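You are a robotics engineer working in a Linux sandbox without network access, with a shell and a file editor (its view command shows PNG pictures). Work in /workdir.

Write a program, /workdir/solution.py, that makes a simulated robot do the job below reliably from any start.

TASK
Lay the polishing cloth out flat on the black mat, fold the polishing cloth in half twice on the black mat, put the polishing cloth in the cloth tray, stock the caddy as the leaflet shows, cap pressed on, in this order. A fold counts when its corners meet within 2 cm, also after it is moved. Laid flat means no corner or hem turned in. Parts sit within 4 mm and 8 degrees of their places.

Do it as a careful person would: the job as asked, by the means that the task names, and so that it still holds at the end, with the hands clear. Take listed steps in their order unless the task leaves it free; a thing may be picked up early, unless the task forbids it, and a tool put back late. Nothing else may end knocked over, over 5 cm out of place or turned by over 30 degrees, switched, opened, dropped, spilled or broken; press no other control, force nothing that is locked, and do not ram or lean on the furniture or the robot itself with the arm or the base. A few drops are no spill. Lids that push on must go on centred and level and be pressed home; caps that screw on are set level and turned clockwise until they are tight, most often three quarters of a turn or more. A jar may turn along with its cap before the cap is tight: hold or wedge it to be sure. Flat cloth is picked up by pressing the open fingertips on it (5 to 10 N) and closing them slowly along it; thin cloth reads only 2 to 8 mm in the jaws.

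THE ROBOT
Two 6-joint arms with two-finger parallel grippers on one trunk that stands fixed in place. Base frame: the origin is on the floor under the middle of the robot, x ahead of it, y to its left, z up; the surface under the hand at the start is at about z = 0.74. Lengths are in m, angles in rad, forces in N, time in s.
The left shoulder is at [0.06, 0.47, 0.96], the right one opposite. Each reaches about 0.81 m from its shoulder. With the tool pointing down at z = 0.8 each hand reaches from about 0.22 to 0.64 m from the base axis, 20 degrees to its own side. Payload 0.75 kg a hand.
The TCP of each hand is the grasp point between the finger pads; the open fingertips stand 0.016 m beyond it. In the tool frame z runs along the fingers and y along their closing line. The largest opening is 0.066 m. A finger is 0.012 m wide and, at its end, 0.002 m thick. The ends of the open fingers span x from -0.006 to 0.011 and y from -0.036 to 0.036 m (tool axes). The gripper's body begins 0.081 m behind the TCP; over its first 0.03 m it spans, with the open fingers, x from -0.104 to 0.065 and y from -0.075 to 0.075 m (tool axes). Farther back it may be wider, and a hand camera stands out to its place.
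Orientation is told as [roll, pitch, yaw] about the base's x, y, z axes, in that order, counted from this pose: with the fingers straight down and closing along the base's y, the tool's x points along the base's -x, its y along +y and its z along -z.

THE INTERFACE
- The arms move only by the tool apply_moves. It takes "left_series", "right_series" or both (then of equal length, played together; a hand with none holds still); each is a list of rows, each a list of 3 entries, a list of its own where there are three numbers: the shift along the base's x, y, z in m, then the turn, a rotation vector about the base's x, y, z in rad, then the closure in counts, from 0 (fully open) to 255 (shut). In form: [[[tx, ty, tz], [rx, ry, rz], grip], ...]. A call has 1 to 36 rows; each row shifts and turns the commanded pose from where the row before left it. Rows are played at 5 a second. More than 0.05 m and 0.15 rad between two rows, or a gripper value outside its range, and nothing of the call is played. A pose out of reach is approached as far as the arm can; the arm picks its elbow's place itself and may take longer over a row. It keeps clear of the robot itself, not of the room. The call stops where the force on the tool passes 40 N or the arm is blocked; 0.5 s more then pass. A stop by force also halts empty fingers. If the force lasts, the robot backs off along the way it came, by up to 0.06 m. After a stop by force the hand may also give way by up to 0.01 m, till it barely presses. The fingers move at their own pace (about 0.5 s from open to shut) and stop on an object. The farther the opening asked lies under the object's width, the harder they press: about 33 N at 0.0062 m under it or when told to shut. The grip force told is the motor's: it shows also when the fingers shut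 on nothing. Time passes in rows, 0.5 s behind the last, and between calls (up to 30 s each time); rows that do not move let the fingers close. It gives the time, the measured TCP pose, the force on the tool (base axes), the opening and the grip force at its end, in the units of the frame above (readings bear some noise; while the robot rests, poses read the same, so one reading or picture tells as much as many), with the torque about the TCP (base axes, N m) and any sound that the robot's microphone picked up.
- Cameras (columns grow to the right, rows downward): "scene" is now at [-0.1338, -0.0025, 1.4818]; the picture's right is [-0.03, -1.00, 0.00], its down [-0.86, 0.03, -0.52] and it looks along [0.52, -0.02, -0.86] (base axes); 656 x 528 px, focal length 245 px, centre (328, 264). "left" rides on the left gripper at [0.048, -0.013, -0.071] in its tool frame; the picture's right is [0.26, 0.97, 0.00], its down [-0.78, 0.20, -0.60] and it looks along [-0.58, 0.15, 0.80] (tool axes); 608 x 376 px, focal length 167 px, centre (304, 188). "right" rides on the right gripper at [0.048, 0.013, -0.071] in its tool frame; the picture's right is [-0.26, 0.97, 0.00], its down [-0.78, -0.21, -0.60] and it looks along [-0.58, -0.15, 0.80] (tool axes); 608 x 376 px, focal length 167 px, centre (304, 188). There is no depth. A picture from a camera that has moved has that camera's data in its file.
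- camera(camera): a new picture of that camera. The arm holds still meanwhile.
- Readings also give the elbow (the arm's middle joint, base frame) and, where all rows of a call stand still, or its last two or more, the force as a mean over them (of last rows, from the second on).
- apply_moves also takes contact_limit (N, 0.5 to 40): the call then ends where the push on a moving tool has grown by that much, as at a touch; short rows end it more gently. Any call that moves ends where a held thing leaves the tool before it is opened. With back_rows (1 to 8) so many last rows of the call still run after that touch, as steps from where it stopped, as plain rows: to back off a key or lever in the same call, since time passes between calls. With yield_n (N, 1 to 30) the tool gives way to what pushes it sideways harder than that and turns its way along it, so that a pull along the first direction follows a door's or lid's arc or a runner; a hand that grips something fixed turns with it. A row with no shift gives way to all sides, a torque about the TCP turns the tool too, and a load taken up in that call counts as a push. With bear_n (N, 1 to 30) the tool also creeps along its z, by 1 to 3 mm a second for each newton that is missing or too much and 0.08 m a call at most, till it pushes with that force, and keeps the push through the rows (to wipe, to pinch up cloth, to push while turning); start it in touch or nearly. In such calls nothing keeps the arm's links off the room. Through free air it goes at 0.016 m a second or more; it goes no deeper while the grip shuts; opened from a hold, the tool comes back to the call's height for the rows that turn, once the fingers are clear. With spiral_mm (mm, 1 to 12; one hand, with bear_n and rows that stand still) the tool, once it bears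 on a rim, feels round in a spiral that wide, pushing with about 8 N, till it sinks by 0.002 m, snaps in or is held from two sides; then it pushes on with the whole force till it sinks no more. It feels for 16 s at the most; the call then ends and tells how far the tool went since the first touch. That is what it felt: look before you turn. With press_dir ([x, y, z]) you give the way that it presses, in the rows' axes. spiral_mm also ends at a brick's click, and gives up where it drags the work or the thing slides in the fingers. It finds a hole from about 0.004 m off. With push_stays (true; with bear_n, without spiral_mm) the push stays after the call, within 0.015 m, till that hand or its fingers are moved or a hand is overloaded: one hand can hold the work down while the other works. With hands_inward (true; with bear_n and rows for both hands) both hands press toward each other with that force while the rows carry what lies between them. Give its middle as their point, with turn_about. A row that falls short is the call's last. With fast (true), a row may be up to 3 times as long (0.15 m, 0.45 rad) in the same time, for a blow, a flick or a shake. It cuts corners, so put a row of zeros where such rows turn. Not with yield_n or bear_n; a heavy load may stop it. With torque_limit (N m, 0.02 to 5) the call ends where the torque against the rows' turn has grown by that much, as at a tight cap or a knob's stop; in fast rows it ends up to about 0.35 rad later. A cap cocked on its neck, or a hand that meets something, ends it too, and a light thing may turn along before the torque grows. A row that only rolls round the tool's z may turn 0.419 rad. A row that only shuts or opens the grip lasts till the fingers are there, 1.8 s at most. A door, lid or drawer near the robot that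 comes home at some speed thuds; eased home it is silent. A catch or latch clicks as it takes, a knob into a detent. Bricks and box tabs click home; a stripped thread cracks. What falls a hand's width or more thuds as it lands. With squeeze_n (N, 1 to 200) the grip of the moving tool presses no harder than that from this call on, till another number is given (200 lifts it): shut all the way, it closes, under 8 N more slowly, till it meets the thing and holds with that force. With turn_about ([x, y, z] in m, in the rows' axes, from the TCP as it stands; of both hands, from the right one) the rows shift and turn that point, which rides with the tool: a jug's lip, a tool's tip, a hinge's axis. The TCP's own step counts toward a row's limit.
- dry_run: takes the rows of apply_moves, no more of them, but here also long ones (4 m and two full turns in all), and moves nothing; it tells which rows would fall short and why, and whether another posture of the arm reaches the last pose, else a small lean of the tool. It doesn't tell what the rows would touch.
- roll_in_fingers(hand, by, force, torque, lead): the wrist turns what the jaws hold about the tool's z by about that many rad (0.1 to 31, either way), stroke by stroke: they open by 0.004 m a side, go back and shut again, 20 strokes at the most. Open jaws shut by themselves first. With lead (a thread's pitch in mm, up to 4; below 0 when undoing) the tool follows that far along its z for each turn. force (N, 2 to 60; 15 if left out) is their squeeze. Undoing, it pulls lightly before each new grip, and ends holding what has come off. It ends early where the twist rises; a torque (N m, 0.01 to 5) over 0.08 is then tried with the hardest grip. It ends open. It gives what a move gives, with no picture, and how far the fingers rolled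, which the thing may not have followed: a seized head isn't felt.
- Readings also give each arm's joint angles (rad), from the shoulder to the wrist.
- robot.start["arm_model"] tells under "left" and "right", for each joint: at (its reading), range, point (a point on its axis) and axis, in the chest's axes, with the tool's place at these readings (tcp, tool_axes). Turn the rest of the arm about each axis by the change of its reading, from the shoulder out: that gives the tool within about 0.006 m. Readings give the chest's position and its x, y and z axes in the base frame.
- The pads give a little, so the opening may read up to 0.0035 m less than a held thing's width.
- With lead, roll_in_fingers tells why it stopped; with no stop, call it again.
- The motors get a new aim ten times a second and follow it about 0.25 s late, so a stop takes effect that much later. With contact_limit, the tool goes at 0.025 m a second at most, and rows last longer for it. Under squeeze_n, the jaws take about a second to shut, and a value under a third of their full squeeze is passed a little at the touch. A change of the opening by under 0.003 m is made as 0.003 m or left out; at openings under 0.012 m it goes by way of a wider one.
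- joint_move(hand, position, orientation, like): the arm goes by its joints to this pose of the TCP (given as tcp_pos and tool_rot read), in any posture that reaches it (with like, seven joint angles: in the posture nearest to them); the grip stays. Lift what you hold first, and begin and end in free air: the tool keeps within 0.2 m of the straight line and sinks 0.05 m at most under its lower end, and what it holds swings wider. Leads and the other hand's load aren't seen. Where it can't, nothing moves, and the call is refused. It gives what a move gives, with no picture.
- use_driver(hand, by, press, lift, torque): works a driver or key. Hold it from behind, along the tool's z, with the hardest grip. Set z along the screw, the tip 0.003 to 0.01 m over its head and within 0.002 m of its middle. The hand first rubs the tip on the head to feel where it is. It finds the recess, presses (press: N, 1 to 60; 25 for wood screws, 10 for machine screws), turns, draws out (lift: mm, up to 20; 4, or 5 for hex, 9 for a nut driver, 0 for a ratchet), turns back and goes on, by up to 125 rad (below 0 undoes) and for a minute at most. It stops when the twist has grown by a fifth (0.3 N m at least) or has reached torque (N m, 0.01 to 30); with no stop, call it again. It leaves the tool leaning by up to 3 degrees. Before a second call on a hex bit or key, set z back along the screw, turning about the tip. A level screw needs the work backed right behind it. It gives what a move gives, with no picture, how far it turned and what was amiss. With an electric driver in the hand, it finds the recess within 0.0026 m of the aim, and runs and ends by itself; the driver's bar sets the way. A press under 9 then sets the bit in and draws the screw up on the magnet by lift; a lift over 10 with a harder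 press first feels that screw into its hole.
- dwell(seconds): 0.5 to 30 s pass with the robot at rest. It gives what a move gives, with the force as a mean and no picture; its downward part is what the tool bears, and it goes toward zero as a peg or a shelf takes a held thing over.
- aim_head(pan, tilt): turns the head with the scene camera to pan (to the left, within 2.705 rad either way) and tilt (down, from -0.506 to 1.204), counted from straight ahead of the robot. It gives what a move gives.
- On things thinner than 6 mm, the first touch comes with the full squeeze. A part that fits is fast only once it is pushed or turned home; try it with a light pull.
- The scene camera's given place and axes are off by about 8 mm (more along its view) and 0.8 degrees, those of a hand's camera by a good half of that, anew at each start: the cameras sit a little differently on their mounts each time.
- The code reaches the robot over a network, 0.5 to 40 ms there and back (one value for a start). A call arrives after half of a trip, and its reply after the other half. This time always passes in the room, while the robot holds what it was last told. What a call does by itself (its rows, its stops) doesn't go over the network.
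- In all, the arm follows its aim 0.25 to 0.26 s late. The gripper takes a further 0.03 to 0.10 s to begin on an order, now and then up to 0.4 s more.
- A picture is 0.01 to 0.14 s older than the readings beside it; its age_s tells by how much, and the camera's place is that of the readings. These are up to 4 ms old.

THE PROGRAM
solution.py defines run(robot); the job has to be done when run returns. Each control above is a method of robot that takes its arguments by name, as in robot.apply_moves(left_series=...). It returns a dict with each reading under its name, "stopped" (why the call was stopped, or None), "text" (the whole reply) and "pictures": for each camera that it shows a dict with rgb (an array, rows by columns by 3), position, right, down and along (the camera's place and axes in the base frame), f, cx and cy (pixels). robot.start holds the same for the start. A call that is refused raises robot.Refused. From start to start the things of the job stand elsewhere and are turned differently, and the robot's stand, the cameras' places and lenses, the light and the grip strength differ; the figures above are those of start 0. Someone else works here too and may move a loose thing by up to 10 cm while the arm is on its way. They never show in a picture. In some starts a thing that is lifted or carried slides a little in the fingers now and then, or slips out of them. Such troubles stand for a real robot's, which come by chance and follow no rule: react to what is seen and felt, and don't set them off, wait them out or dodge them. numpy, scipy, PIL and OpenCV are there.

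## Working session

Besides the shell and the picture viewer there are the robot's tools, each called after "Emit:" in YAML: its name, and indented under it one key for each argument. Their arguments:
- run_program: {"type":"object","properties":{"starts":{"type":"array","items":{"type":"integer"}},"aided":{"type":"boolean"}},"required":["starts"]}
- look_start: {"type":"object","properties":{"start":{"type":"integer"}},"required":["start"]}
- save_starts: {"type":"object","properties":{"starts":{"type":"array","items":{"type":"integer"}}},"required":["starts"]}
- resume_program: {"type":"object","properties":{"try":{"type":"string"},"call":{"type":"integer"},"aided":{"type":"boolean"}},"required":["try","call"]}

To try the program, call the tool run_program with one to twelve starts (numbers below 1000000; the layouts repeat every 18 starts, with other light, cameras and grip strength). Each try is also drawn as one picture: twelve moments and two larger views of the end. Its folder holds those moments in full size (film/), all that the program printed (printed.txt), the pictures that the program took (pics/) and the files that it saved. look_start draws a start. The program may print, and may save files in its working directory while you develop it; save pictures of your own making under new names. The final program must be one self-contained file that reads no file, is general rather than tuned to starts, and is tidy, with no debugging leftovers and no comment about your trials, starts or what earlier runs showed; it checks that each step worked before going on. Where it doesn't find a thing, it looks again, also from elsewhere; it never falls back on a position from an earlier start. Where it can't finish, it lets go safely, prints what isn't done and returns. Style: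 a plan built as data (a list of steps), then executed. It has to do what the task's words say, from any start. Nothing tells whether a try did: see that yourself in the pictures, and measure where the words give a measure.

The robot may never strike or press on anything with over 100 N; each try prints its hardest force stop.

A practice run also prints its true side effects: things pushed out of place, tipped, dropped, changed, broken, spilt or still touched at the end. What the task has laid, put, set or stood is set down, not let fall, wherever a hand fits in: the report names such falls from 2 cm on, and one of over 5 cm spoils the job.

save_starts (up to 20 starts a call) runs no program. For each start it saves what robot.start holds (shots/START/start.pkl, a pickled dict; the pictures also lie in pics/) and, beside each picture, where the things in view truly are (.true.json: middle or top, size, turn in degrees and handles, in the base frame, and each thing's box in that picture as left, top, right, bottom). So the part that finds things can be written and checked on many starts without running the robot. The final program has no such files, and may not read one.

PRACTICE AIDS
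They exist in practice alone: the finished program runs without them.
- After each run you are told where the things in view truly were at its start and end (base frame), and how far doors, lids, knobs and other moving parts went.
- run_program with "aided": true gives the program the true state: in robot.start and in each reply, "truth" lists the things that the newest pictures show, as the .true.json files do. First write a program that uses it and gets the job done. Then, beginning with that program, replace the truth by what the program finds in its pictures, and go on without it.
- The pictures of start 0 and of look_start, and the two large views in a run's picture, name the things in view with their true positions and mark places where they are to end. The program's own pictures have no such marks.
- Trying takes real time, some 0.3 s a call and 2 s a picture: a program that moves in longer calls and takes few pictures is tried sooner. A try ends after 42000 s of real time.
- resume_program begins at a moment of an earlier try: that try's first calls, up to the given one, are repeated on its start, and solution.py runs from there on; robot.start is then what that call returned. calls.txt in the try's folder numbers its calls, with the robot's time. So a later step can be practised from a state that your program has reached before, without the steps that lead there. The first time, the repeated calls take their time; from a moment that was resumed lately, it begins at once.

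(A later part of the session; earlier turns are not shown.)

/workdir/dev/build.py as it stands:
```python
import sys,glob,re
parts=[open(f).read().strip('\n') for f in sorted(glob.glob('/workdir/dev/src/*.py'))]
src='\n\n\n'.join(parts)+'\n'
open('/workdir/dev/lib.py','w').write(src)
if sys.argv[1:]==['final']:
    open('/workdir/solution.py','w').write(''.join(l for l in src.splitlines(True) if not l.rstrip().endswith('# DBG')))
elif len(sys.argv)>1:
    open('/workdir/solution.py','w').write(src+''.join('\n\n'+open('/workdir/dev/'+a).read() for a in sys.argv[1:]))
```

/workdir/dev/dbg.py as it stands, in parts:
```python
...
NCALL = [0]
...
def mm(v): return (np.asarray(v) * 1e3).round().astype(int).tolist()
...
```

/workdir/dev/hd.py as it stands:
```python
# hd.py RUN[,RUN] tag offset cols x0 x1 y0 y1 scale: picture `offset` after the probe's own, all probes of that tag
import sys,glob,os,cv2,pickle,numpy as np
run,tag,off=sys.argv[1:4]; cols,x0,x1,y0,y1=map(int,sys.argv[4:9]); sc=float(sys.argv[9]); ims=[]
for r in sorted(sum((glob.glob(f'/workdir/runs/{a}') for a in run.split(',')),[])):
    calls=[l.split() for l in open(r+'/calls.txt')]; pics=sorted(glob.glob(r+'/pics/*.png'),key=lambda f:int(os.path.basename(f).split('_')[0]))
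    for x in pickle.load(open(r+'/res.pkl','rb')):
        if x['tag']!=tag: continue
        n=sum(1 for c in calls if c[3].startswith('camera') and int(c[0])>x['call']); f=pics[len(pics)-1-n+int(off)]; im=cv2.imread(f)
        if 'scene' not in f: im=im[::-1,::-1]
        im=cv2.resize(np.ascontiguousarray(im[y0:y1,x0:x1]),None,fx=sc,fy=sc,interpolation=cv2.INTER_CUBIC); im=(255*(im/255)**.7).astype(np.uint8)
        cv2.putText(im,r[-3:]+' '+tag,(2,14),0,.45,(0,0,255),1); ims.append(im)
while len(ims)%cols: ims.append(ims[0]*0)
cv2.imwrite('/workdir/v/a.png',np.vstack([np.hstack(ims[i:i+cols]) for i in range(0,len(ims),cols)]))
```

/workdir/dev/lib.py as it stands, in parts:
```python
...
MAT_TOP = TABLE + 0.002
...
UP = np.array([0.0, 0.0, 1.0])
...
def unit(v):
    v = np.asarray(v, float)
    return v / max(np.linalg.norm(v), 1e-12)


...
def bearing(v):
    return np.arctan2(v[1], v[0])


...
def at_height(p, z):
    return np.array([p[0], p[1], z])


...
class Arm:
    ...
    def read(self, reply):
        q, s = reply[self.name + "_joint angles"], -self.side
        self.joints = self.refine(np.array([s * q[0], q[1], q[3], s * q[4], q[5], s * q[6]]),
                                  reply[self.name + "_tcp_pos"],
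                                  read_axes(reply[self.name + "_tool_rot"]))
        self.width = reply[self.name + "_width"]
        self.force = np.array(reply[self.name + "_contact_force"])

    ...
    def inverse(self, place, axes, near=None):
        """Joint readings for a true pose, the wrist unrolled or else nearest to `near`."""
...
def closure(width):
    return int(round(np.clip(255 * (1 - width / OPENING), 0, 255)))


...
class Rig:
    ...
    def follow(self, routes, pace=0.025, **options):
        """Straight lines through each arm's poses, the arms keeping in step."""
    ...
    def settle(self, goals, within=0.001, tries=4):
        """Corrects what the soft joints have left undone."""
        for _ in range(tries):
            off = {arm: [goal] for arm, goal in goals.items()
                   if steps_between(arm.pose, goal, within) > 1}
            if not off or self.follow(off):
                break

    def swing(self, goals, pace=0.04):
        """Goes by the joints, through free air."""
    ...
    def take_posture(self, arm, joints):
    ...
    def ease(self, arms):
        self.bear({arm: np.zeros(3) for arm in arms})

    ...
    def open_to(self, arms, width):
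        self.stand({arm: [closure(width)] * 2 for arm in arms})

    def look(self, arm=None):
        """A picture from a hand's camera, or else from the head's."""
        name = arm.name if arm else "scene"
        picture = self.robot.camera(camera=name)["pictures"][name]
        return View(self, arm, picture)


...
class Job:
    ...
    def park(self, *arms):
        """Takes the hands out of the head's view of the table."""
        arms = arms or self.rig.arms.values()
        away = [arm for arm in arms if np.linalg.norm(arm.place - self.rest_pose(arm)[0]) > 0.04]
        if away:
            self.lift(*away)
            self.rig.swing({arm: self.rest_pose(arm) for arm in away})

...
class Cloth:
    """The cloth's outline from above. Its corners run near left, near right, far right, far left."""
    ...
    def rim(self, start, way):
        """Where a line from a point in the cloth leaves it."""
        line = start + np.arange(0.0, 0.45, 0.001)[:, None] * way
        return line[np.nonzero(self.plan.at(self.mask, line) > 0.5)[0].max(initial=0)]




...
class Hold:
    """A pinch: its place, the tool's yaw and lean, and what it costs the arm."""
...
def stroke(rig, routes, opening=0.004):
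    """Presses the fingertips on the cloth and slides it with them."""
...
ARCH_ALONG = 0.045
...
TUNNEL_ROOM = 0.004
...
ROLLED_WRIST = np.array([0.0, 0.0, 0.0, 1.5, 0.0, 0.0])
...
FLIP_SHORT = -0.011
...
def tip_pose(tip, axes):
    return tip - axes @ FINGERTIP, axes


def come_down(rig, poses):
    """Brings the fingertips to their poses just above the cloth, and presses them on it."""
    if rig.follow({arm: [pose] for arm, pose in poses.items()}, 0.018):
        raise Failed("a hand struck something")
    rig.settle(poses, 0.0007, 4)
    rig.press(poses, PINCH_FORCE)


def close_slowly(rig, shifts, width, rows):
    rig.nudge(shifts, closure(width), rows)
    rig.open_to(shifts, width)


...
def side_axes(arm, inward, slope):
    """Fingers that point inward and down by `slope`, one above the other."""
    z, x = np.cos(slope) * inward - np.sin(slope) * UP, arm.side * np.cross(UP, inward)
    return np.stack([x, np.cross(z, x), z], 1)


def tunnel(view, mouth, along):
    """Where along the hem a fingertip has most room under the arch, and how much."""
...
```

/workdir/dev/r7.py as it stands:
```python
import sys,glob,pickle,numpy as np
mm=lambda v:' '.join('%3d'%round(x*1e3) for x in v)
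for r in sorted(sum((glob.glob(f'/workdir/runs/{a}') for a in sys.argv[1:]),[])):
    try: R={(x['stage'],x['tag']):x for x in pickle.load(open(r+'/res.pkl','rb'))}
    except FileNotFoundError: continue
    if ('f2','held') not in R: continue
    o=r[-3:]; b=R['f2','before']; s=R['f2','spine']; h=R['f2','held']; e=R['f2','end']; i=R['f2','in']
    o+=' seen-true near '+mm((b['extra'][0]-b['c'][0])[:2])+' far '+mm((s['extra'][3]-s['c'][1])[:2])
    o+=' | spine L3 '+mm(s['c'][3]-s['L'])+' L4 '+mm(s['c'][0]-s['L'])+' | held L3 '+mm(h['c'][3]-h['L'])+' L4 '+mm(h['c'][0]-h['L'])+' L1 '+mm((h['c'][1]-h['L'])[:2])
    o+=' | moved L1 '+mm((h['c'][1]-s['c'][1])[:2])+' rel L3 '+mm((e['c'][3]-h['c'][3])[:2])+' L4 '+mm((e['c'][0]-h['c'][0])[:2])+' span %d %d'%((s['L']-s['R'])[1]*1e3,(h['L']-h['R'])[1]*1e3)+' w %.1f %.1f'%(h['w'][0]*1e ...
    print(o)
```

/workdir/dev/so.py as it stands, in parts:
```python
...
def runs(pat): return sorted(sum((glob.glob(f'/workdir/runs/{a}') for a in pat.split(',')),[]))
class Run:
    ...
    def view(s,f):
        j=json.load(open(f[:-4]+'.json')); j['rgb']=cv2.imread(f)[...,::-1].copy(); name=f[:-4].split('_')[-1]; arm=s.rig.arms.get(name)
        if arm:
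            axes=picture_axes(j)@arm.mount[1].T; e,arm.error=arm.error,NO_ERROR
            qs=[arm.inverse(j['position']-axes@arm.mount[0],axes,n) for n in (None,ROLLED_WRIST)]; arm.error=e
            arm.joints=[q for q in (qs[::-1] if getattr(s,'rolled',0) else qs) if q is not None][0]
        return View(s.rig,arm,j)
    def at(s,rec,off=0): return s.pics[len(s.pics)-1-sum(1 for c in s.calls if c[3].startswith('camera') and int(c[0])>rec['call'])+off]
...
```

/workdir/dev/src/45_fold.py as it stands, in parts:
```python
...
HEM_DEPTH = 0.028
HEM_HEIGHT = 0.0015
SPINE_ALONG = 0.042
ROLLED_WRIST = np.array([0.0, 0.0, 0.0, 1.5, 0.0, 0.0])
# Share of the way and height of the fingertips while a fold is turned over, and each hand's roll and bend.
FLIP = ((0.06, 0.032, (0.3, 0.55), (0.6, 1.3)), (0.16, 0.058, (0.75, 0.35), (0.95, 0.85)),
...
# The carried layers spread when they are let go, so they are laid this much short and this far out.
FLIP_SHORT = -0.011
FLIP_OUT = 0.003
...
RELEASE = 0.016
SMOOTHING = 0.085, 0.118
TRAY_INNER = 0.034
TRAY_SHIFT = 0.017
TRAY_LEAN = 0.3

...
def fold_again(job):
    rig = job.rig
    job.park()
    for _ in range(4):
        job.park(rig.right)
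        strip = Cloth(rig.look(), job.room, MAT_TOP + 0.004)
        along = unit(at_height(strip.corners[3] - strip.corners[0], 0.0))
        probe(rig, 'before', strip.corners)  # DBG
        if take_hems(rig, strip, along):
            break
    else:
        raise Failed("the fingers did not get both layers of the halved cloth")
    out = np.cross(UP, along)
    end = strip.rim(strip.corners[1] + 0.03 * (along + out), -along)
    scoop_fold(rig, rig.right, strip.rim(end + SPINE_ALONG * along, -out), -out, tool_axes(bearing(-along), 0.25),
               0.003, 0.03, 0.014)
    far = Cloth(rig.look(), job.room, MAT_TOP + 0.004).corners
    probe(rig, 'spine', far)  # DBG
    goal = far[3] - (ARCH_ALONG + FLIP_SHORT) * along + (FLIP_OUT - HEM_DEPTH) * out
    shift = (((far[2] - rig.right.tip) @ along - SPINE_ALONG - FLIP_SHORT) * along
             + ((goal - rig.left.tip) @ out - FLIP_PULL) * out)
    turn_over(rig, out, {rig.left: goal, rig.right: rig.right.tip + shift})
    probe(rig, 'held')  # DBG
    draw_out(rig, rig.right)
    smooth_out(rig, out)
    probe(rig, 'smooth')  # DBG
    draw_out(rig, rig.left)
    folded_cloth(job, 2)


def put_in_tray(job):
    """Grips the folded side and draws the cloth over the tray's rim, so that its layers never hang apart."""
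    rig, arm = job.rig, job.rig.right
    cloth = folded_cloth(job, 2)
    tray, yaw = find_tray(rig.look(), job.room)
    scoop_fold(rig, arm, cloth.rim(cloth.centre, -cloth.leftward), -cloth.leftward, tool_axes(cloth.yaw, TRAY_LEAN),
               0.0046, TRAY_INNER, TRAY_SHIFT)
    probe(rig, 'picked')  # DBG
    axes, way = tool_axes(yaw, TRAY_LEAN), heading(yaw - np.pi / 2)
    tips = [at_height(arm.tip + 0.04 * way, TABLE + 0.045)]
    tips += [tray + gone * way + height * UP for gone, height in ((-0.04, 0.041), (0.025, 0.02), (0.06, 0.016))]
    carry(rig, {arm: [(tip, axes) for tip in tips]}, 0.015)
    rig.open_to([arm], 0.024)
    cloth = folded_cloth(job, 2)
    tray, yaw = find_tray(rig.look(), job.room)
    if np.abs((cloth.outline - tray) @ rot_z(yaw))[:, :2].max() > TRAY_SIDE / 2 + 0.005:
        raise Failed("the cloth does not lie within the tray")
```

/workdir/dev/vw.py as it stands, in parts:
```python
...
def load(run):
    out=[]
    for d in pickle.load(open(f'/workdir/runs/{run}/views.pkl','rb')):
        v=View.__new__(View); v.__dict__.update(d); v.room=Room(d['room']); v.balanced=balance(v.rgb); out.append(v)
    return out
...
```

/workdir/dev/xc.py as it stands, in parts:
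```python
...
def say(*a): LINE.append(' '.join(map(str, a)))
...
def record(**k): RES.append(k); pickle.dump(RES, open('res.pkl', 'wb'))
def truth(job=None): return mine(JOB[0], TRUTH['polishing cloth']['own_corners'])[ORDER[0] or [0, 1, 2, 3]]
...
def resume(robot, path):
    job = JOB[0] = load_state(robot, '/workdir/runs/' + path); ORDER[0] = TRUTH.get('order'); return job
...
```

```bash
cd /workdir
python3 dev/r7.py '108_*'; python3 dev/tv.py '108_*' f2,tray 8 0.11
```

```text
417 seen-true near  -3  -1 far  -3   1 | spine L3 -46  14  12 L4 -48  18   4 | held L3  33  28   8 L4  39  24   4 L1  35  26 | moved L1  -2   2 rel L3  -2  11 L4   1   8 span 94 92 w 2.2 2.0
424 seen-true near -15   1 far -17  31 | spine L3 -49  16   5 L4 -25  11   4 | held L3  35  32   1 L4  27  10  10 L1  54  -2 | moved L1   4   2 rel L3   6   4 L4   0  15 span 100 97 w 2.4 2.4
428 seen-true near  -2  -2 far  -1   2 | spine L3 -48  15   7 L4 -51  20   6 | held L3  38  24   6 L4  48  18  11 L1  37  26 | moved L1   2   2 rel L3   1   5 L4  -3   7 span 101 101 w 2.2 2.1
429 seen-true near   2   3 far   3   1 | spine L3 -45  18   5 L4 -49  20   1 | held L3  38  25  11 L4  47  16  22 L1  36  25 | moved L1   4   1 rel L3   0  13 L4   2  16 span 102 101 w 2.3 2.6
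430 seen-true near  -2  -1 far   5   0 | spine L3 -47  13   0 L4 -51  18  -6 | held L3  42  15  12 L4  16  27  30 L1  30  31 | moved L1   0   3 rel L3   4  15 L4  37   1 span 98 93 w 2.4 3.3
433 seen-true near  -3  -1 far  -3   0 | spine L3 -47  14  10 L4 -46  22  -2 | held L3  35  27   6 L4  45  20   8 L1  39  29 | moved L1   3   2 rel L3  -2   6 L4  -4   7 span 98 97 w 2.4 1.9
435 seen-true near   0   0 far   5  -3 | spine L3 -49  14   6 L4 -52  17  -6 | held L3  37  26   1 L4   7  11  41 L1  30  31 | moved L1   0   3 rel L3   3   7 L4  43  15 span 96 95 w 1.9 2.2
438 seen-true near   0   0 far   9  -4 | spine L3 -44  15  -4 L4 -47  11 -21 | held L3  44  16   8 L4  50  14   7 L1  26  31 | moved L1   0   0 rel L3   1  14 L4   6   5 span 94 91 w 1.9 3.0
439 seen-true near   1   0 far   4  -3 | spine L3 -40  18   6 L4 -41  23   2 | held L3  35  19  17 L4  42  18  17 L1  28  32 | moved L1  -2   3 rel L3  -4  16 L4  -8  18 span 96 95 w 2.3 2.0
440 seen-true near  -2   0 far   5   3 | spine L3 -40  19  11 L4 -47  15   8 | held L3  32  21  19 L4  46  14  15 L1  31  23 | moved L1   3   0 rel L3   2  14 L4  -2  14 span 96 94 w 2.2 2.0
441 seen-true near  -3  -2 far   6  -5 | spine L3 -44  15   8 L4 -47  24  -2 | held L3  34  25   6 L4  46  13  18 L1  36  31 | moved L1   8   2 rel L3   4   0 L4   0   9 span 95 95 w 2.2 2.0
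```

View /workdir/v/a.png

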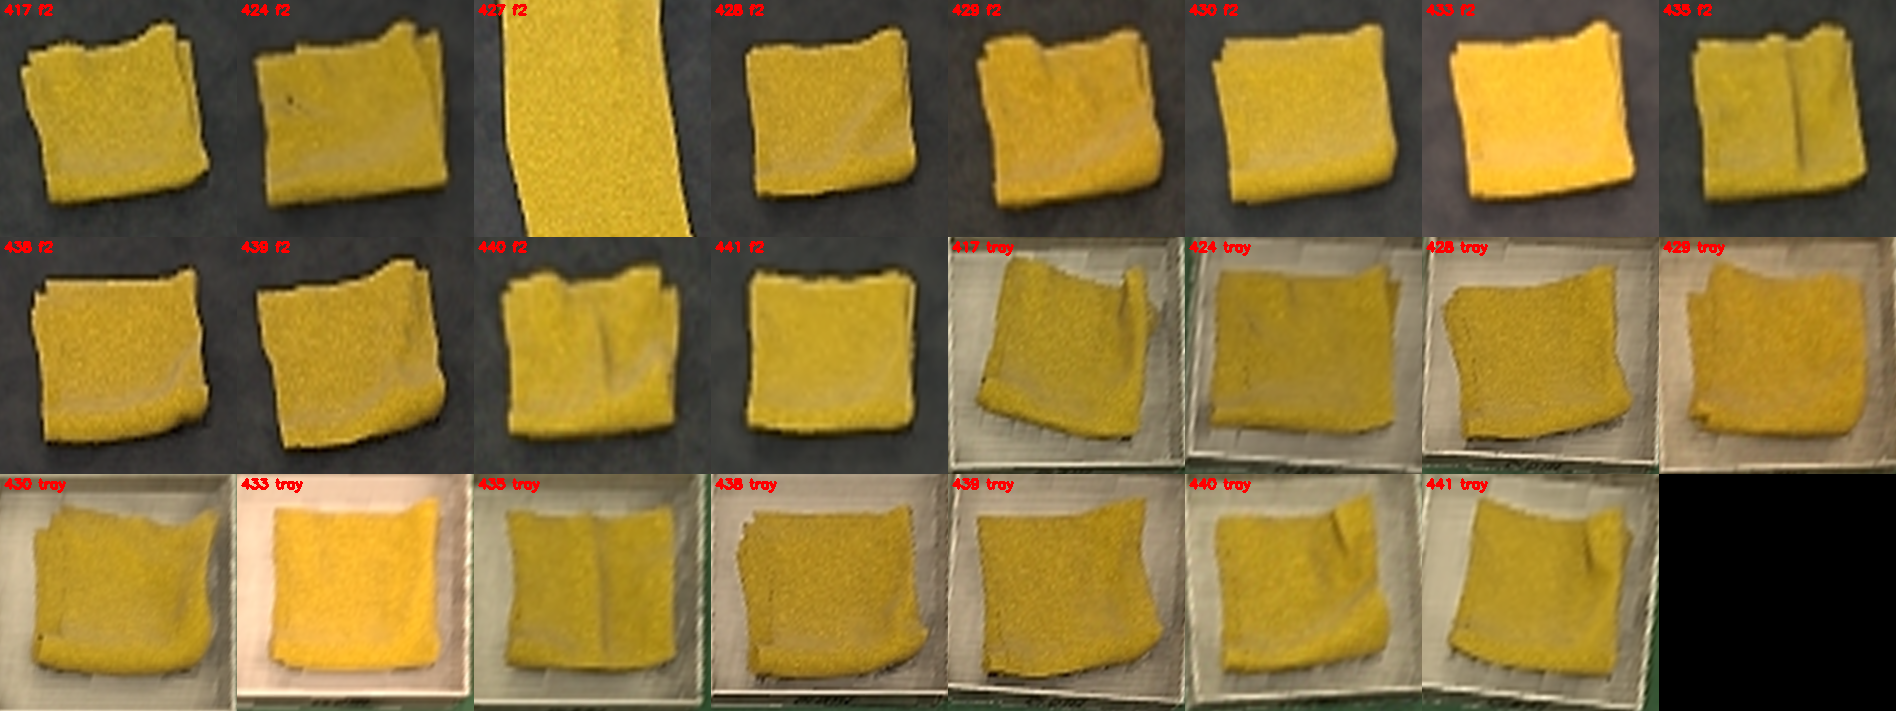

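```bash
cd /workdir; ls runs/108_start427/*.pkl; cat dev/xh.py dev/dbg.py | head -90; sed -n '/^def take_hems/,/^def scoop_fold/p' dev/src/45_fold.py
```

```text
runs/108_start427/res.pkl
runs/108_start427/state102.pkl
runs/108_start427/state138.pkl
runs/108_start427/state151.pkl
runs/108_start427/state37.pkl
def variant():
    for i in range(100):
        try:
            os.close(os.open('/workdir/v/lock%d' % i, os.O_CREAT | os.O_EXCL)); return i
        except FileExistsError: pass

import pickle, time, os
np.set_printoptions(precision=4, suppress=True, linewidth=170)
TRUTH = {}
NCALL = [0]
def note_truth(r):
    for t in r.get('truth') or []:
        TRUTH[t['name'] + ('*' if 'top' in t else '')] = t
class Spy:
    def __init__(self, robot):
        self.robot, self.start, self.Refused = robot, robot.start, robot.Refused
        note_truth(robot.start)
    def __getattr__(self, name):
        def f(**kw):
            r = getattr(self.robot, name)(**kw)
            NCALL[0] += 1
            note_truth(r)
            for l in r.get('text', '').splitlines():
                if ('sound' in l or 'heard' in l or 'click' in l) and 'snap' not in l: print('   [call %d %s]' % (NCALL[0], l[:80]))
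            if r.get('stopped') and 'left the tool' not in r['stopped']: print('   [call %d stopped: %s]' % (NCALL[0], str(r['stopped'])[:150]))
            return r
        return f
def mine(job, p):
    m = TRUTH['black mat*']['top']
    return job.room.mat + (np.asarray(p) - m) @ rot_z(job.room.mat_yaw).T
def cloth_truth(job, tag=''):
    t = TRUTH['polishing cloth']
    c = mine(job, t['own_corners'])
    print(tag, 'call', NCALL[0], 'open', t['lies_open'], 'top', t['top_z'], 'corners', np.round(c, 3).tolist(), 'clock %.0f' % (time.time() - T0))
    return c
def save_state(job):
    r = job.rig
    d = {k: v for k, v in vars(job).items() if k not in ('rig', 'room')}
    pickle.dump((job.room.numbers, r.scene_error, {h: (a.error, a.mount, a.lead, a.grip) for h, a in r.arms.items()}, TRUTH, NCALL[0]), open('state%d.pkl' % NCALL[0], 'wb'))
def load_state(robot, path):
    room, se, arms, tr, NCALL[0] = pickle.load(open(path, 'rb'))
    TRUTH.update(tr)
    rb = Spy(robot)
    st = dict(pickle.load(open('/workdir/shots/0/start.pkl', 'rb')))
    real = rb.start
    rb.start = st
    job = Job(rb)
    job.room, job.rig.scene_error = Room(room), se
    for h, a in job.rig.arms.items():
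        a.error, a.mount, a.lead, a.grip = arms[h]
        if 'left_width' in real: a.read(real)
    job.rig.call('dwell', seconds=0.5)
    return job
T0 = time.time()
def run(robot):
    import traceback
    try: main(robot)
    except Exception as e:
        print('ERR', repr(e), [f'{f.name}:{f.lineno}' for f in traceback.extract_tb(e.__traceback__)][1:])
def mm(v): return (np.asarray(v) * 1e3).round().astype(int).tolist()
def note(*a): print(' ', *a)
PEEK = [False]
def peek(rig):
    if PEEK[0]:
        rig.look(); print('   corners', [mm(np.array(c) - [0, 0, .742]) for c in TRUTH['polishing cloth']['own_corners']])
def take_hems(rig, strip, along):
    """The right hand arches both layers near the strip's end; the left one reaches in under the arch.
    Tells whether it has got both."""
    left, right, out = rig.left, rig.right, np.cross(UP, along)
    hem = strip.rim(strip.corners[0] + ARCH_ALONG * along - 0.03 * out, out)
    middle = at_height(strip.rim(hem - ARCH_INSET * out, -along), MAT_TOP) + ARCH_ALONG * along
    arch = Hold(right, middle + 0.003 * UP, bearing(out), 0.58)
    axes, mouth = side_axes(left, -out, HEM_SLOPE), middle + ARCH_INSET * out
    tip = mouth - HEM_DEPTH * out + (HEM_HEIGHT + (HEM_OPENING / 2 + 0.003) * np.cos(HEM_SLOPE)) * UP
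    lookout = tip_pose(mouth - 0.028 * along + 0.02 * out + 0.022 * UP, axes)
    left.grip, right.grip = closure(HEM_OPENING), closure(ARCH_OPENINGS[0])
    if left.joints[4] > 0:
        rig.take_posture(left, left.inverse(*tip_pose(tip + [0.02, 0.07, 0.1], axes), ROLLED_WRIST))
    rig.follow({left: [lookout]}, 0.018)
    rig.swing({right: arch.pose(0.05)})
    come_down(rig, {right: arch.pose(0.006)})
    for opening in ARCH_OPENINGS[1:]:
        close_slowly(rig, {right: 0 * UP}, opening, 4)
        aside, room = tunnel(rig.look(left), mouth - 0.003 * out, along)
        probe(rig, 'front', (aside, room, mouth, along))  # DBG
        if room > TUNNEL_ROOM:
            break
    tip = tip + aside * along
    outside = tip_pose(tip + (HEM_DEPTH + 0.019) * out + 0.004 * UP, axes)
    for pose in (outside, tip_pose(tip + (HEM_DEPTH + 0.002) * out, axes), tip_pose(tip, axes)):
        rig.follow({left: [pose]}, 0.008)
        rig.settle({left: pose}, 0.001, 2)
    probe(rig, 'in')  # DBG
    rig.ease([right])
    rig.follow({right: [(right.place + 0.05 * UP - 0.04 * out, right.pose[1])]}, 0.015)
    close_slowly(rig, {left: 0 * UP}, 0.0, 5)
    rig.follow({left: [tip_pose(tip + 0.02 * UP, axes)]}, 0.015)
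    view = rig.look(left)
    beneath = at_height(middle, MAT_TOP + 0.002) + np.array(
        [a * along + b * out for a in np.arange(-0.012, 0.024, 0.003) for b in np.arange(0.001, 0.017, 0.003)])
    left_behind = is_yellow(colours_at(view.rgb, view.pixels(beneath))).mean()
    probe(rig, 'lifted', (left_behind, view.pixels(beneath)))  # DBG
    rig.follow({left: [tip_pose(tip, axes)]}, 0.01)
    if left_behind < 0.4 and left.width > CLOTH_IN_JAWS:
        return True
    rig.open_to([left], HEM_OPENING)
    rig.follow({left: [outside]}, 0.01)
    return False


def scoop_fold(rig, arm, nose, out, axes, thick, inner, shift):
```

```bash
cd /workdir; cat > dev/x48.py <<'E'
def snap(rig, tag, **k):
    rig.look(rig.left); record(stage='f2', tag=tag, c=truth(), L=rig.left.tip, w=rig.left.width, f=rig.left.force, call=NCALL[0], **k)
def grip_test(job, slope=0.60, opening=0.032, depth=0.028, height=0.0015, inset=0.034, arch=(0.056, 0.045, 0.040, 0.035)):
    rig = job.rig; left, right = rig.left, rig.right
    job.park(right)
    strip = Cloth(rig.look(), job.room, MAT_TOP + 0.004)
    along = unit(at_height(strip.corners[3] - strip.corners[0], 0.0)); out = np.cross(UP, along)
    hem = strip.rim(strip.corners[0] + ARCH_ALONG * along - 0.03 * out, out)
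    middle = at_height(strip.rim(hem - inset * out, -along), MAT_TOP) + ARCH_ALONG * along
    hold = Hold(right, middle + 0.003 * UP, bearing(out), 0.58)
    axes, mouth = side_axes(left, -out, slope), middle + inset * out
    tip = mouth - depth * out + (height + (opening / 2 + 0.003) * np.cos(slope)) * UP
    left.grip, right.grip = closure(opening), closure(arch[0])
    if left.joints[4] > 0:
        rig.take_posture(left, left.inverse(*tip_pose(tip + [0.02, 0.07, 0.1], axes), ROLLED_WRIST))
    rig.follow({left: [tip_pose(at_height(mouth - 0.028 * along + 0.02 * out, tip[2] + 0.005), axes)]}, 0.018)
    rig.swing({right: hold.pose(0.05)})
    come_down(rig, {right: hold.pose(0.006)})
    for o in arch[1:]:
        close_slowly(rig, {right: 0 * UP}, o, 4)
        aside, room = tunnel(rig.look(left), mouth - 0.003 * out, along)
        if room > TUNNEL_ROOM: break
    say('t%.0f/%.0f' % (aside * 1e3, room * 1e3))
    tip = tip + aside * along; k = dict(mouth=mouth, along=along, aside=aside)
    snap(rig, 'st', **k)
    outside = tip_pose(tip + (depth + 0.019) * out + 0.004 * UP, axes)
    rig.follow({left: [outside]}, 0.008)
    for back in (depth + 0.002, 0.013, 0.006, 0.0):
        pose = tip_pose(tip + back * out, axes)
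        rig.follow({left: [pose]}, 0.008); rig.settle({left: pose}, 0.001, 2); snap(rig, 'st', **k)
    rig.ease([right]); rig.follow({right: [(right.place + 0.05 * UP - 0.04 * out, right.pose[1])]}, 0.015); snap(rig, 'st', **k)
    close_slowly(rig, {left: 0 * UP}, 0.016, 3); snap(rig, 'st', **k)
    close_slowly(rig, {left: 0 * UP}, 0.007, 2); snap(rig, 'st', **k)
    close_slowly(rig, {left: 0 * UP}, 0.0, 2); snap(rig, 'st', **k)
    rig.follow({left: [tip_pose(tip + 0.02 * UP, axes)]}, 0.015); rig.look(); snap(rig, 'st', **k)
    c = truth(); say('L3', mm(c[3] - left.tip), 'L4', mm(c[0] - left.tip))
    rig.follow({left: [tip_pose(tip, axes)]}, 0.01)
    rig.open_to([left], opening); rig.follow({left: [outside]}, 0.01)
def main(robot):
    try:
        job = resume(robot, '108_start427/state151.pkl'); job.park()
        grip_test(job); grip_test(job, height=-0.001); grip_test(job, depth=0.036)
    finally: print(' | '.join(LINE))
E
python3 dev/build.py dbg.py xh.py xc.py x48.py
```

```text
(no output)
```

Emit:
resume_program:
  try: "108_start427"
  call: 151
  aided: true

```text
start 427: the program ran to its end; ended at 363 s after 152 calls; force stops 0; side effects: none; picture: runs/109_start427/film.png
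truly, at the start (base frame, m): polishing cloth middle [0.355, 0.367, 0.74], its own corners [[0.24, 0.557, 0.741], [0.191, 0.264, 0.702], [0.462, 0.185, 0.742], [0.533, 0.479, 0.741]], 100% lying open; black mat top [0.455, -0.05, 0.742], turned -90.0 degrees; cloth tray top [0.408, -0.308, 0.745], turned 87.0 degrees; cleaning caddy middle [0.537, 0.284, 0.756], turned -101.0 degrees; dropper bottle middle [0.512, -0.464, 0.78], turned 158.0 degrees; dust blower middle [0.656, -0.552, 0.797], turned 6.0 degrees; swab tube middle [0.441, -0.505, 0.78], turned -87.0 degrees; dropper cap middle [0.684, -0.435, 0.75], turned 91.0 degrees; cloth tray middle [0.408, -0.308, 0.753], turned 87.0 degrees
truly, at the end (base frame, m): polishing cloth middle [0.405, -0.027, 0.744], its own corners [[0.249, 0.027, 0.743], [0.542, 0.06, 0.743], [0.546, 0.059, 0.745], [0.251, 0.03, 0.744]], 53% lying open; black mat top [0.455, -0.05, 0.742], turned -90.0 degrees; cloth tray top [0.408, -0.308, 0.745], turned 87.0 degrees; cleaning caddy middle [0.576, 0.272, 0.756], turned -102.0 degrees; dropper bottle middle [0.512, -0.464, 0.78], turned 158.0 degrees; dust blower middle [0.656, -0.552, 0.797], turned 6.0 degrees; swab tube middle [0.441, -0.505, 0.78], turned -87.0 degrees; dropper cap middle [0.684, -0.435, 0.75], turned 91.0 degrees; cloth tray middle [0.408, -0.308, 0.753], turned 87.0 degrees
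t-1/8 | L3 [-46, 16, 9] L4 [-51, 15, 6] | t-2/6 | L3 [-46, 18, 8] L4 [-49, 20, -1] | t1/7 | L3 [-49, 22, 4] L4 [-49, 17, 0]
```

```bash
cd /workdir; python3 dev/hd.py '109_*' st 0 10 250 380 140 280 1.45
```

```text
(no output)
```

View /workdir/v/a.png

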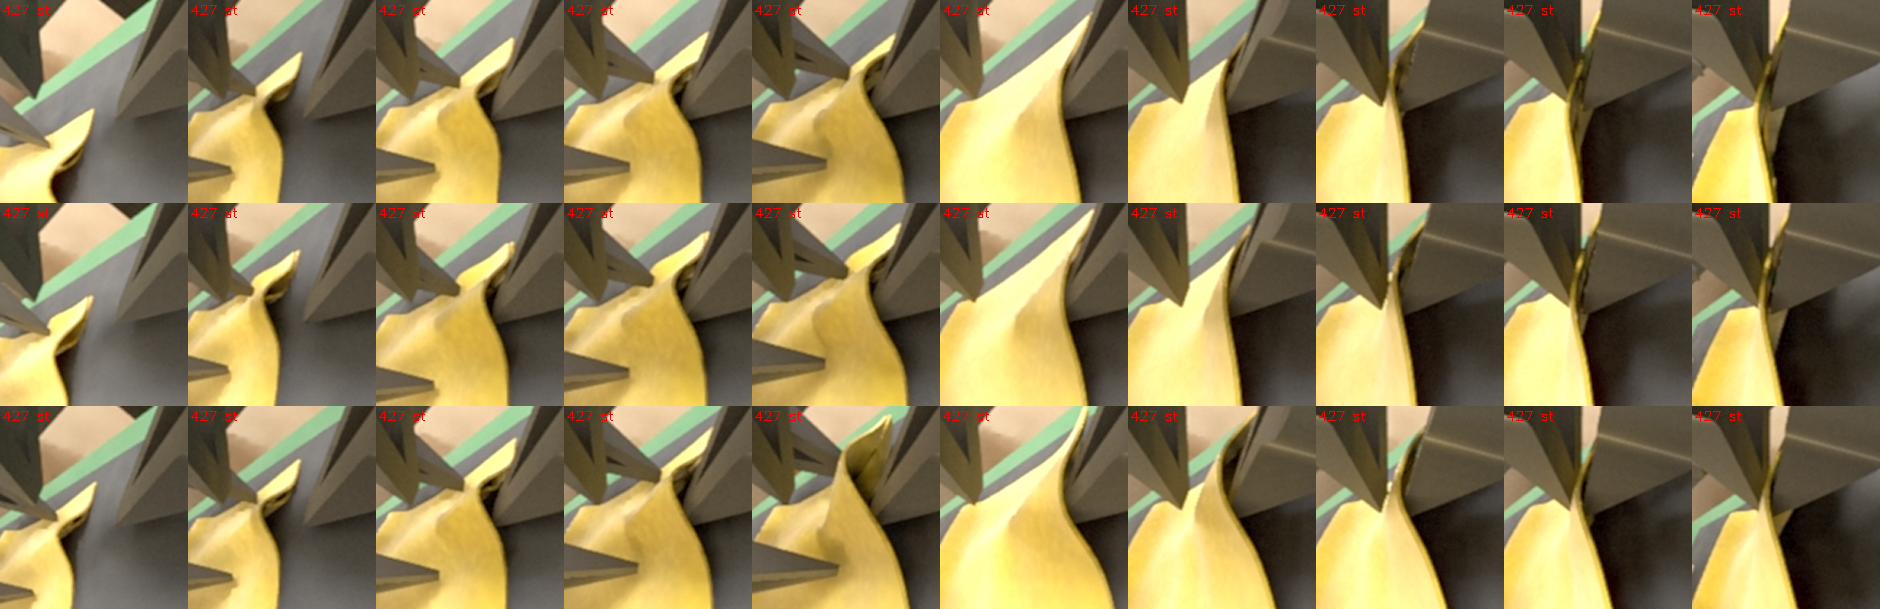

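```bash
cd /workdir; python3 - <<'E'
p='dev/src/45_fold.py'; s=open(p).read()
s=s.replace('''    for pose in (outside, tip_pose(tip + (HEM_DEPTH + 0.002) * out, axes), tip_pose(tip, axes)):
        rig.follow({left: [pose]}, 0.008)
''','''    rig.follow({left: [outside]}, 0.008)
    for pose in (tip_pose(tip + back * out, axes) for back in (HEM_DEPTH + 0.002, 0.021, 0.013, 0.006, 0.0)):
        rig.follow({left: [pose]}, 0.008)
''').replace('''    close_slowly(rig, {left: 0 * UP}, 0.0, 5)
''','''    for width in (0.016, 0.007, 0.0):
        close_slowly(rig, {left: 0 * UP}, width, 3)
''').replace("FLIP_SHORT = -0.011","FLIP_SHORT = -0.005").replace("SMOOTHING = 0.085, 0.118","SMOOTHING = 0.078, 0.122")
s=s.replace("               0.003, 0.03, 0.014)","               0.003, SPINE_INNER, SPINE_INNER / 2 - 0.001)").replace("SPINE_ALONG = 0.042\n","SPINE_ALONG = 0.042\nSPINE_INNER = 0.03\n").replace("TRAY_INNER, TRAY_SHIFT)","TRAY_INNER, TRAY_INNER / 2)").replace("TRAY_SHIFT = 0.017\n","")
open(p,'w').write(s)
E
cat > dev/r10.py <<'E'
import sys,glob,pickle,numpy as np
mm=lambda v:' '.join('%3d'%round(x*1e3) for x in v)
for r in sorted(sum((glob.glob(f'/workdir/runs/{a}') for a in sys.argv[1:]),[])):
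    try: Q=pickle.load(open(r+'/res.pkl','rb'))
    except FileNotFoundError: continue
    R={(x['stage'],x['tag']):x for x in Q}
    if ('f1','end') not in R: continue
    c=R['flat','end']['c']; o=r.split('/')[-1].replace('start','')+' sides '+mm(np.linalg.norm(np.roll(c,-1,0)-c,axis=1))+' diag %3d'%((np.linalg.norm(c[0]-c[2])-np.linalg.norm(c[1]-c[3]))*1e3)
    g=R['f1','ridge']; o+=' halves '+mm(g['extra'])+' w %.1f %.1f'%(g['w'][0]*1e3,g['w'][1]*1e3)
    o+=' aim '+mm([(g['L']-(c[0]+c[3])/2)[0],(g['R']-(c[1]+c[2])/2)[0]])
    for k in ('f1','turn'):
        if (k,'end') in R: c=R[k,'end']['c']; o+=' | '+mm((c[3]-c[0])[:2])+' , '+mm((c[2]-c[1])[:2])
    s=[x for x in Q if x['tag']=='shape']; o+=' shape '+mm(s[0]['extra'][:2]) if s else ''
    print(o)
E
python3 dev/r10.py '103_*' '107_*' '108_*'; sed -n 44,50p runs/108_start438/calls.txt
```

```text
103_342 sides 297 291 299 301 diag   7 halves 136 142 w 2.7 1.9 aim   3   2 |   6 -25 , -27 -21 |  25   4 ,  21 -27 shape 153 323
103_343 sides 303 300 297 300 diag   8 halves 139 136 w 2.1 1.8 aim   3   6 |  -4  -5 ,   5  -3 |   4  -3 ,   3   5 shape 151 307
103_344 sides 300 288 294 298 diag   2 halves 131 136 w 2.3 2.0 aim   1   7 |  -5  -6 ,  -5  -2 |   4  -5 ,   3  -3 shape 154 310
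103_345 sides 302 302 302 299 diag   7 halves 135 134 w 2.0 2.0 aim   8   3 |   0  -6 ,   0  -6 |   6   0 ,   6   0 shape 154 312
103_346 sides 300 296 301 304 diag  12 halves 138 135 w 2.1 2.1 aim   0   4 |  -5  -6 ,   2  -6 |   5  -5 ,   6   3 shape 154 310
103_349 sides 303 302 301 300 diag   9 halves 138 134 w 2.2 2.3 aim   6   6 |  -2  -3 ,   2  -1 |   3  -2 ,   1   3 shape 153 309
103_350 sides 303 303 302 301 diag   7 halves 138 138 w 2.1 2.2 aim   5   2 |  -4  -3 ,   3  -2 |   3  -3 ,   2   3 shape 153 312
103_352 sides 300 285 301 303 diag   6 halves 136 137 w 2.2 2.2 aim   9   2 |   2  -6 ,  -2  -5 |   6   2 ,   4  -2 shape 153 314
103_353 sides 303 298 300 302 diag   9 halves 131 136 w 2.2 2.3 aim   5   2 |  -2  -5 ,  -1  -4 |   4  -2 ,   3  -1 shape 152 312
103_356 sides 303 299 302 304 diag   9 halves 138 133 w 2.1 2.0 aim   2   3 |  -4  -6 ,   2  -5 |   5  -2 ,   5   2 shape 150 312
103_359 sides 295 287 296 299 diag   7 halves 136 124 w 2.2 2.2 aim   4   2 |   2 -19 , -17 -17 |  18   1 ,  17 -17 shape 151 316
107_415 sides 303 301 302 300 diag   8 halves 138 137 w 2.3 2.3 aim   4   2 |  -2  -5 ,   0  -4 |   5  -2 ,   5   2 shape 155 313
107_417 sides 303 299 300 300 diag   8 halves 138 136 w 2.1 2.1 aim   7   4 |  -2  -3 ,   1  -2 |   1  -2 ,   2   2 shape 152 307
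107_418 sides 301 300 300 302 diag  10 halves 139 137 w 2.0 2.3 aim  10   3 |   5  -6 ,   1  -7 |   6   5 ,   6   1 shape 153 312
107_420 sides 303 300 301 303 diag   9 halves 136 135 w 1.9 2.2 aim   8   0 |   2  -7 ,   3  -4 |   6   3 ,   4   4 shape 151 307
107_421 sides 302 302 303 301 diag   7 halves 134 138 w 2.0 2.2 aim   8   7 |  -2  -4 ,  -2  -3 |   4  -3 ,   3  -1 shape 154 312
107_422 sides 303 299 301 300 diag   9 halves 137 128 w 2.2 2.0 aim   4   6 |  -5  -5 ,  -1  -2 |   5  -4 ,   4   1 shape 152 312
107_423 sides 303 303 302 303 diag   7 halves 138 134 w 2.2 2.2 aim   5   6 |   2  -6 ,  -5  -5 |   5   3 ,   5  -3 shape 148 311
107_424 sides 301 300 302 301 diag   8 halves 137 136 w 2.4 2.2 aim   8   3 |  -4  -5 ,  -6  -3 |   4  -2 ,   3  -4 shape 151 310
107_425 sides 303 299 303 302 diag  10 halves 134 136 w 2.2 2.3 aim   5   2 |  -1  -6 ,  -3  -4 |   5  -1 ,   4  -1 shape 154 313
107_426 sides 298 296 298 304 diag  16 halves 138 136 w 1.9 2.4 aim   3   2 |   2 -12 ,  -1  -6 |  10   3 ,   7   1 shape 158 312
107_427 sides 303 298 302 304 diag  10 halves 139 134 w 2.1 2.1 aim   4   4 |  -4  -5 ,  -2  -4 |   5  -3 ,   4  -2 shape 149 311
107_428 sides 303 299 302 302 diag   8 halves 125 135 w 2.2 2.1 aim   2   5 |  -1  -5 ,  -3  -4 |   4   0 ,   4  -3 shape 153 311
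108_417 sides 303 299 300 302 diag   9 halves 139 137 w 2.3 2.1 aim   6   5 |  -2  -5 ,  -3  -4 |   4  -2 ,   4  -1 shape 152 312
108_424 sides 300 285 301 304 diag   5 halves 137 140 w 2.2 2.2 aim   6   0 |   0  14 ,  34  13 | -15   0 , -15  34 shape 162 312
108_427 sides 303 301 302 302 diag   8 halves 139 133 w 2.1 2.1 aim   7   4 |   2  -6 ,  -2  -5 |   5   1 ,   5  -1 shape 151 309
108_428 sides 303 299 303 301 diag   9 halves 125 136 w 2.2 2.1 aim   3   2 |  -4  -4 ,  -1  -2 |   3  -4 ,   3   1 shape 153 312
108_429 sides 303 298 299 303 diag  10 halves 138 134 w 2.3 2.6 aim   5   5 |   3  -8 ,  -1  -5 |   7   3 ,   6   0 shape 154 314
108_430 sides 304 299 302 302 diag   9 halves 137 133 w 2.4 1.8 aim   8   2 |  -1  -5 ,   3  -3 |   4  -1 ,   3   3 shape 151 312
108_433 sides 303 301 302 304 diag   8 halves 137 137 w 2.2 2.2 aim   2  -1 |  -2  -3 ,  -1  -1 |   2  -1 ,   1   0 shape 153 312
108_435 sides 302 298 302 303 diag   9 halves 139 139 w 2.2 2.4 aim   7   2 |   0  -6 ,   0  -4 |   4  -1 ,   3   0 shape 155 312
108_438 sides 303 300 302 303 diag   9 halves 138 136 w 2.2 2.2 aim   2   5 |   0  -7 ,  -3  -6 |   7   0 ,   6  -2 shape 154 312
108_439 sides 303 301 303 300 diag   7 halves 136 135 w 2.2 2.2 aim   2   5 |  -1  -4 ,  -1  -3 |   3   0 ,   3  -1 shape 150 311
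108_440 sides 303 300 301 300 diag   8 halves 138 137 w 2.2 2.5 aim   5   3 |   2  -7 ,   1  -6 |   6   3 ,   7   3 shape 154 315
108_441 sides 302 295 301 300 diag  11 halves 135 135 w 2.2 1.8 aim   8   4 |  -3  -6 ,  -2  -4 |   5  -2 ,   4  -2 shape 153 310
44 52.5 s apply_moves
45 54.0 s apply_moves
46 55.3 s apply_moves
47 59.7 s apply_moves
48 60.7 s apply_moves
49 62.0 s apply_moves
50 63.6 s apply_moves
```

```bash
cd /workdir; cat > dev/r11.py <<'E'
from so import *
mm=lambda v:' '.join('%3d'%round(x*1e3) for x in v)
D=[]; ims=[]
for r in runs(sys.argv[1]):
    R=Run(r)
    x=[q for q in R.res if q['stage']=='flat' and q['tag']=='end']
    if not x: continue
    x=x[-1]; v=R.view(R.at(x)); cl=Cloth(v,R.room); c=x['c']
    t=np.linalg.norm(np.roll(c,-1,0)-c,axis=1); m=np.linalg.norm(np.roll(cl.corners,-1,0)-cl.corners,axis=1); D.append(m-t)
    if t.min()<.297 or m.min()<.296:
        print(R.name,'true',mm(t),'seen',mm(m),'area %.4f'%cl.area)
        i,j=((cl.centre[:2]-cl.plan.low)*1000).astype(int); im=cl.plan.rgb[max(i-180,0):,j-180:j+180][:360][::-1,::-1,::-1].clip(0,255).astype(np.uint8).copy(); cv2.putText(im,R.name,(2,14),0,.5,(0,0,255),1); ims.append(cv2.resize(im,(310,310)))
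print(mm(np.mean(D,0)),mm(np.std(D,0)))
while len(ims)%6: ims.append(ims[0]*0)
cv2.imwrite('/workdir/v/a.png',np.vstack([np.hstack(ims[i:i+6]) for i in range(0,len(ims),6)]))
E
python3 dev/r11.py '103_*,104_*,105_*,107_*,108_*'
```

```text
103_342 true 297 291 299 301 seen 292 294 296 306 area 0.0882
103_343 true 303 300 297 300 seen 300 301 295 301 area 0.0890
103_344 true 300 288 294 298 seen 299 291 293 296 area 0.0864
103_346 true 300 296 301 304 seen 295 295 297 304 area 0.0893
103_349 true 303 302 301 300 seen 302 306 292 301 area 0.0905
103_350 true 303 303 302 301 seen 301 304 294 306 area 0.0912
103_352 true 300 285 301 303 seen 297 290 296 306 area 0.0885
103_359 true 295 287 296 299 seen 292 296 293 299 area 0.0870
104_367 true 303 301 301 300 seen 300 305 294 303 area 0.0907
104_368 true 303 297 297 296 seen 300 301 289 298 area 0.0889
104_370 true 299 293 301 303 seen 296 293 299 304 area 0.0886
104_371 true 303 300 302 300 seen 301 306 298 295 area 0.0899
104_372 true 300 299 293 301 seen 298 303 287 304 area 0.0894
105_375 true 303 297 301 302 seen 302 301 295 303 area 0.0896
105_385 true 303 300 302 302 seen 299 303 295 306 area 0.0906
105_386 true 301 301 290 301 seen 300 307 287 301 area 0.0886
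105_387 true 303 300 302 300 seen 301 303 294 304 area 0.0905
105_390 true 300 303 300 297 seen 299 304 298 292 area 0.0886
107_420 true 303 300 301 303 seen 302 302 294 302 area 0.0888
107_426 true 298 296 298 304 seen 298 300 296 305 area 0.0888
107_427 true 303 298 302 304 seen 302 295 303 298 area 0.0891
108_417 true 303 299 300 302 seen 302 302 292 305 area 0.0896
108_424 true 300 285 301 304 seen 300 289 293 305 area 0.0883
108_429 true 303 298 299 303 seen 298 300 295 306 area 0.0905
108_440 true 303 300 301 300 seen 303 304 294 301 area 0.0908
108_441 true 302 295 301 300 seen 297 298 296 301 area 0.0892
 -2   2  -4   1   1   2   2   3
```

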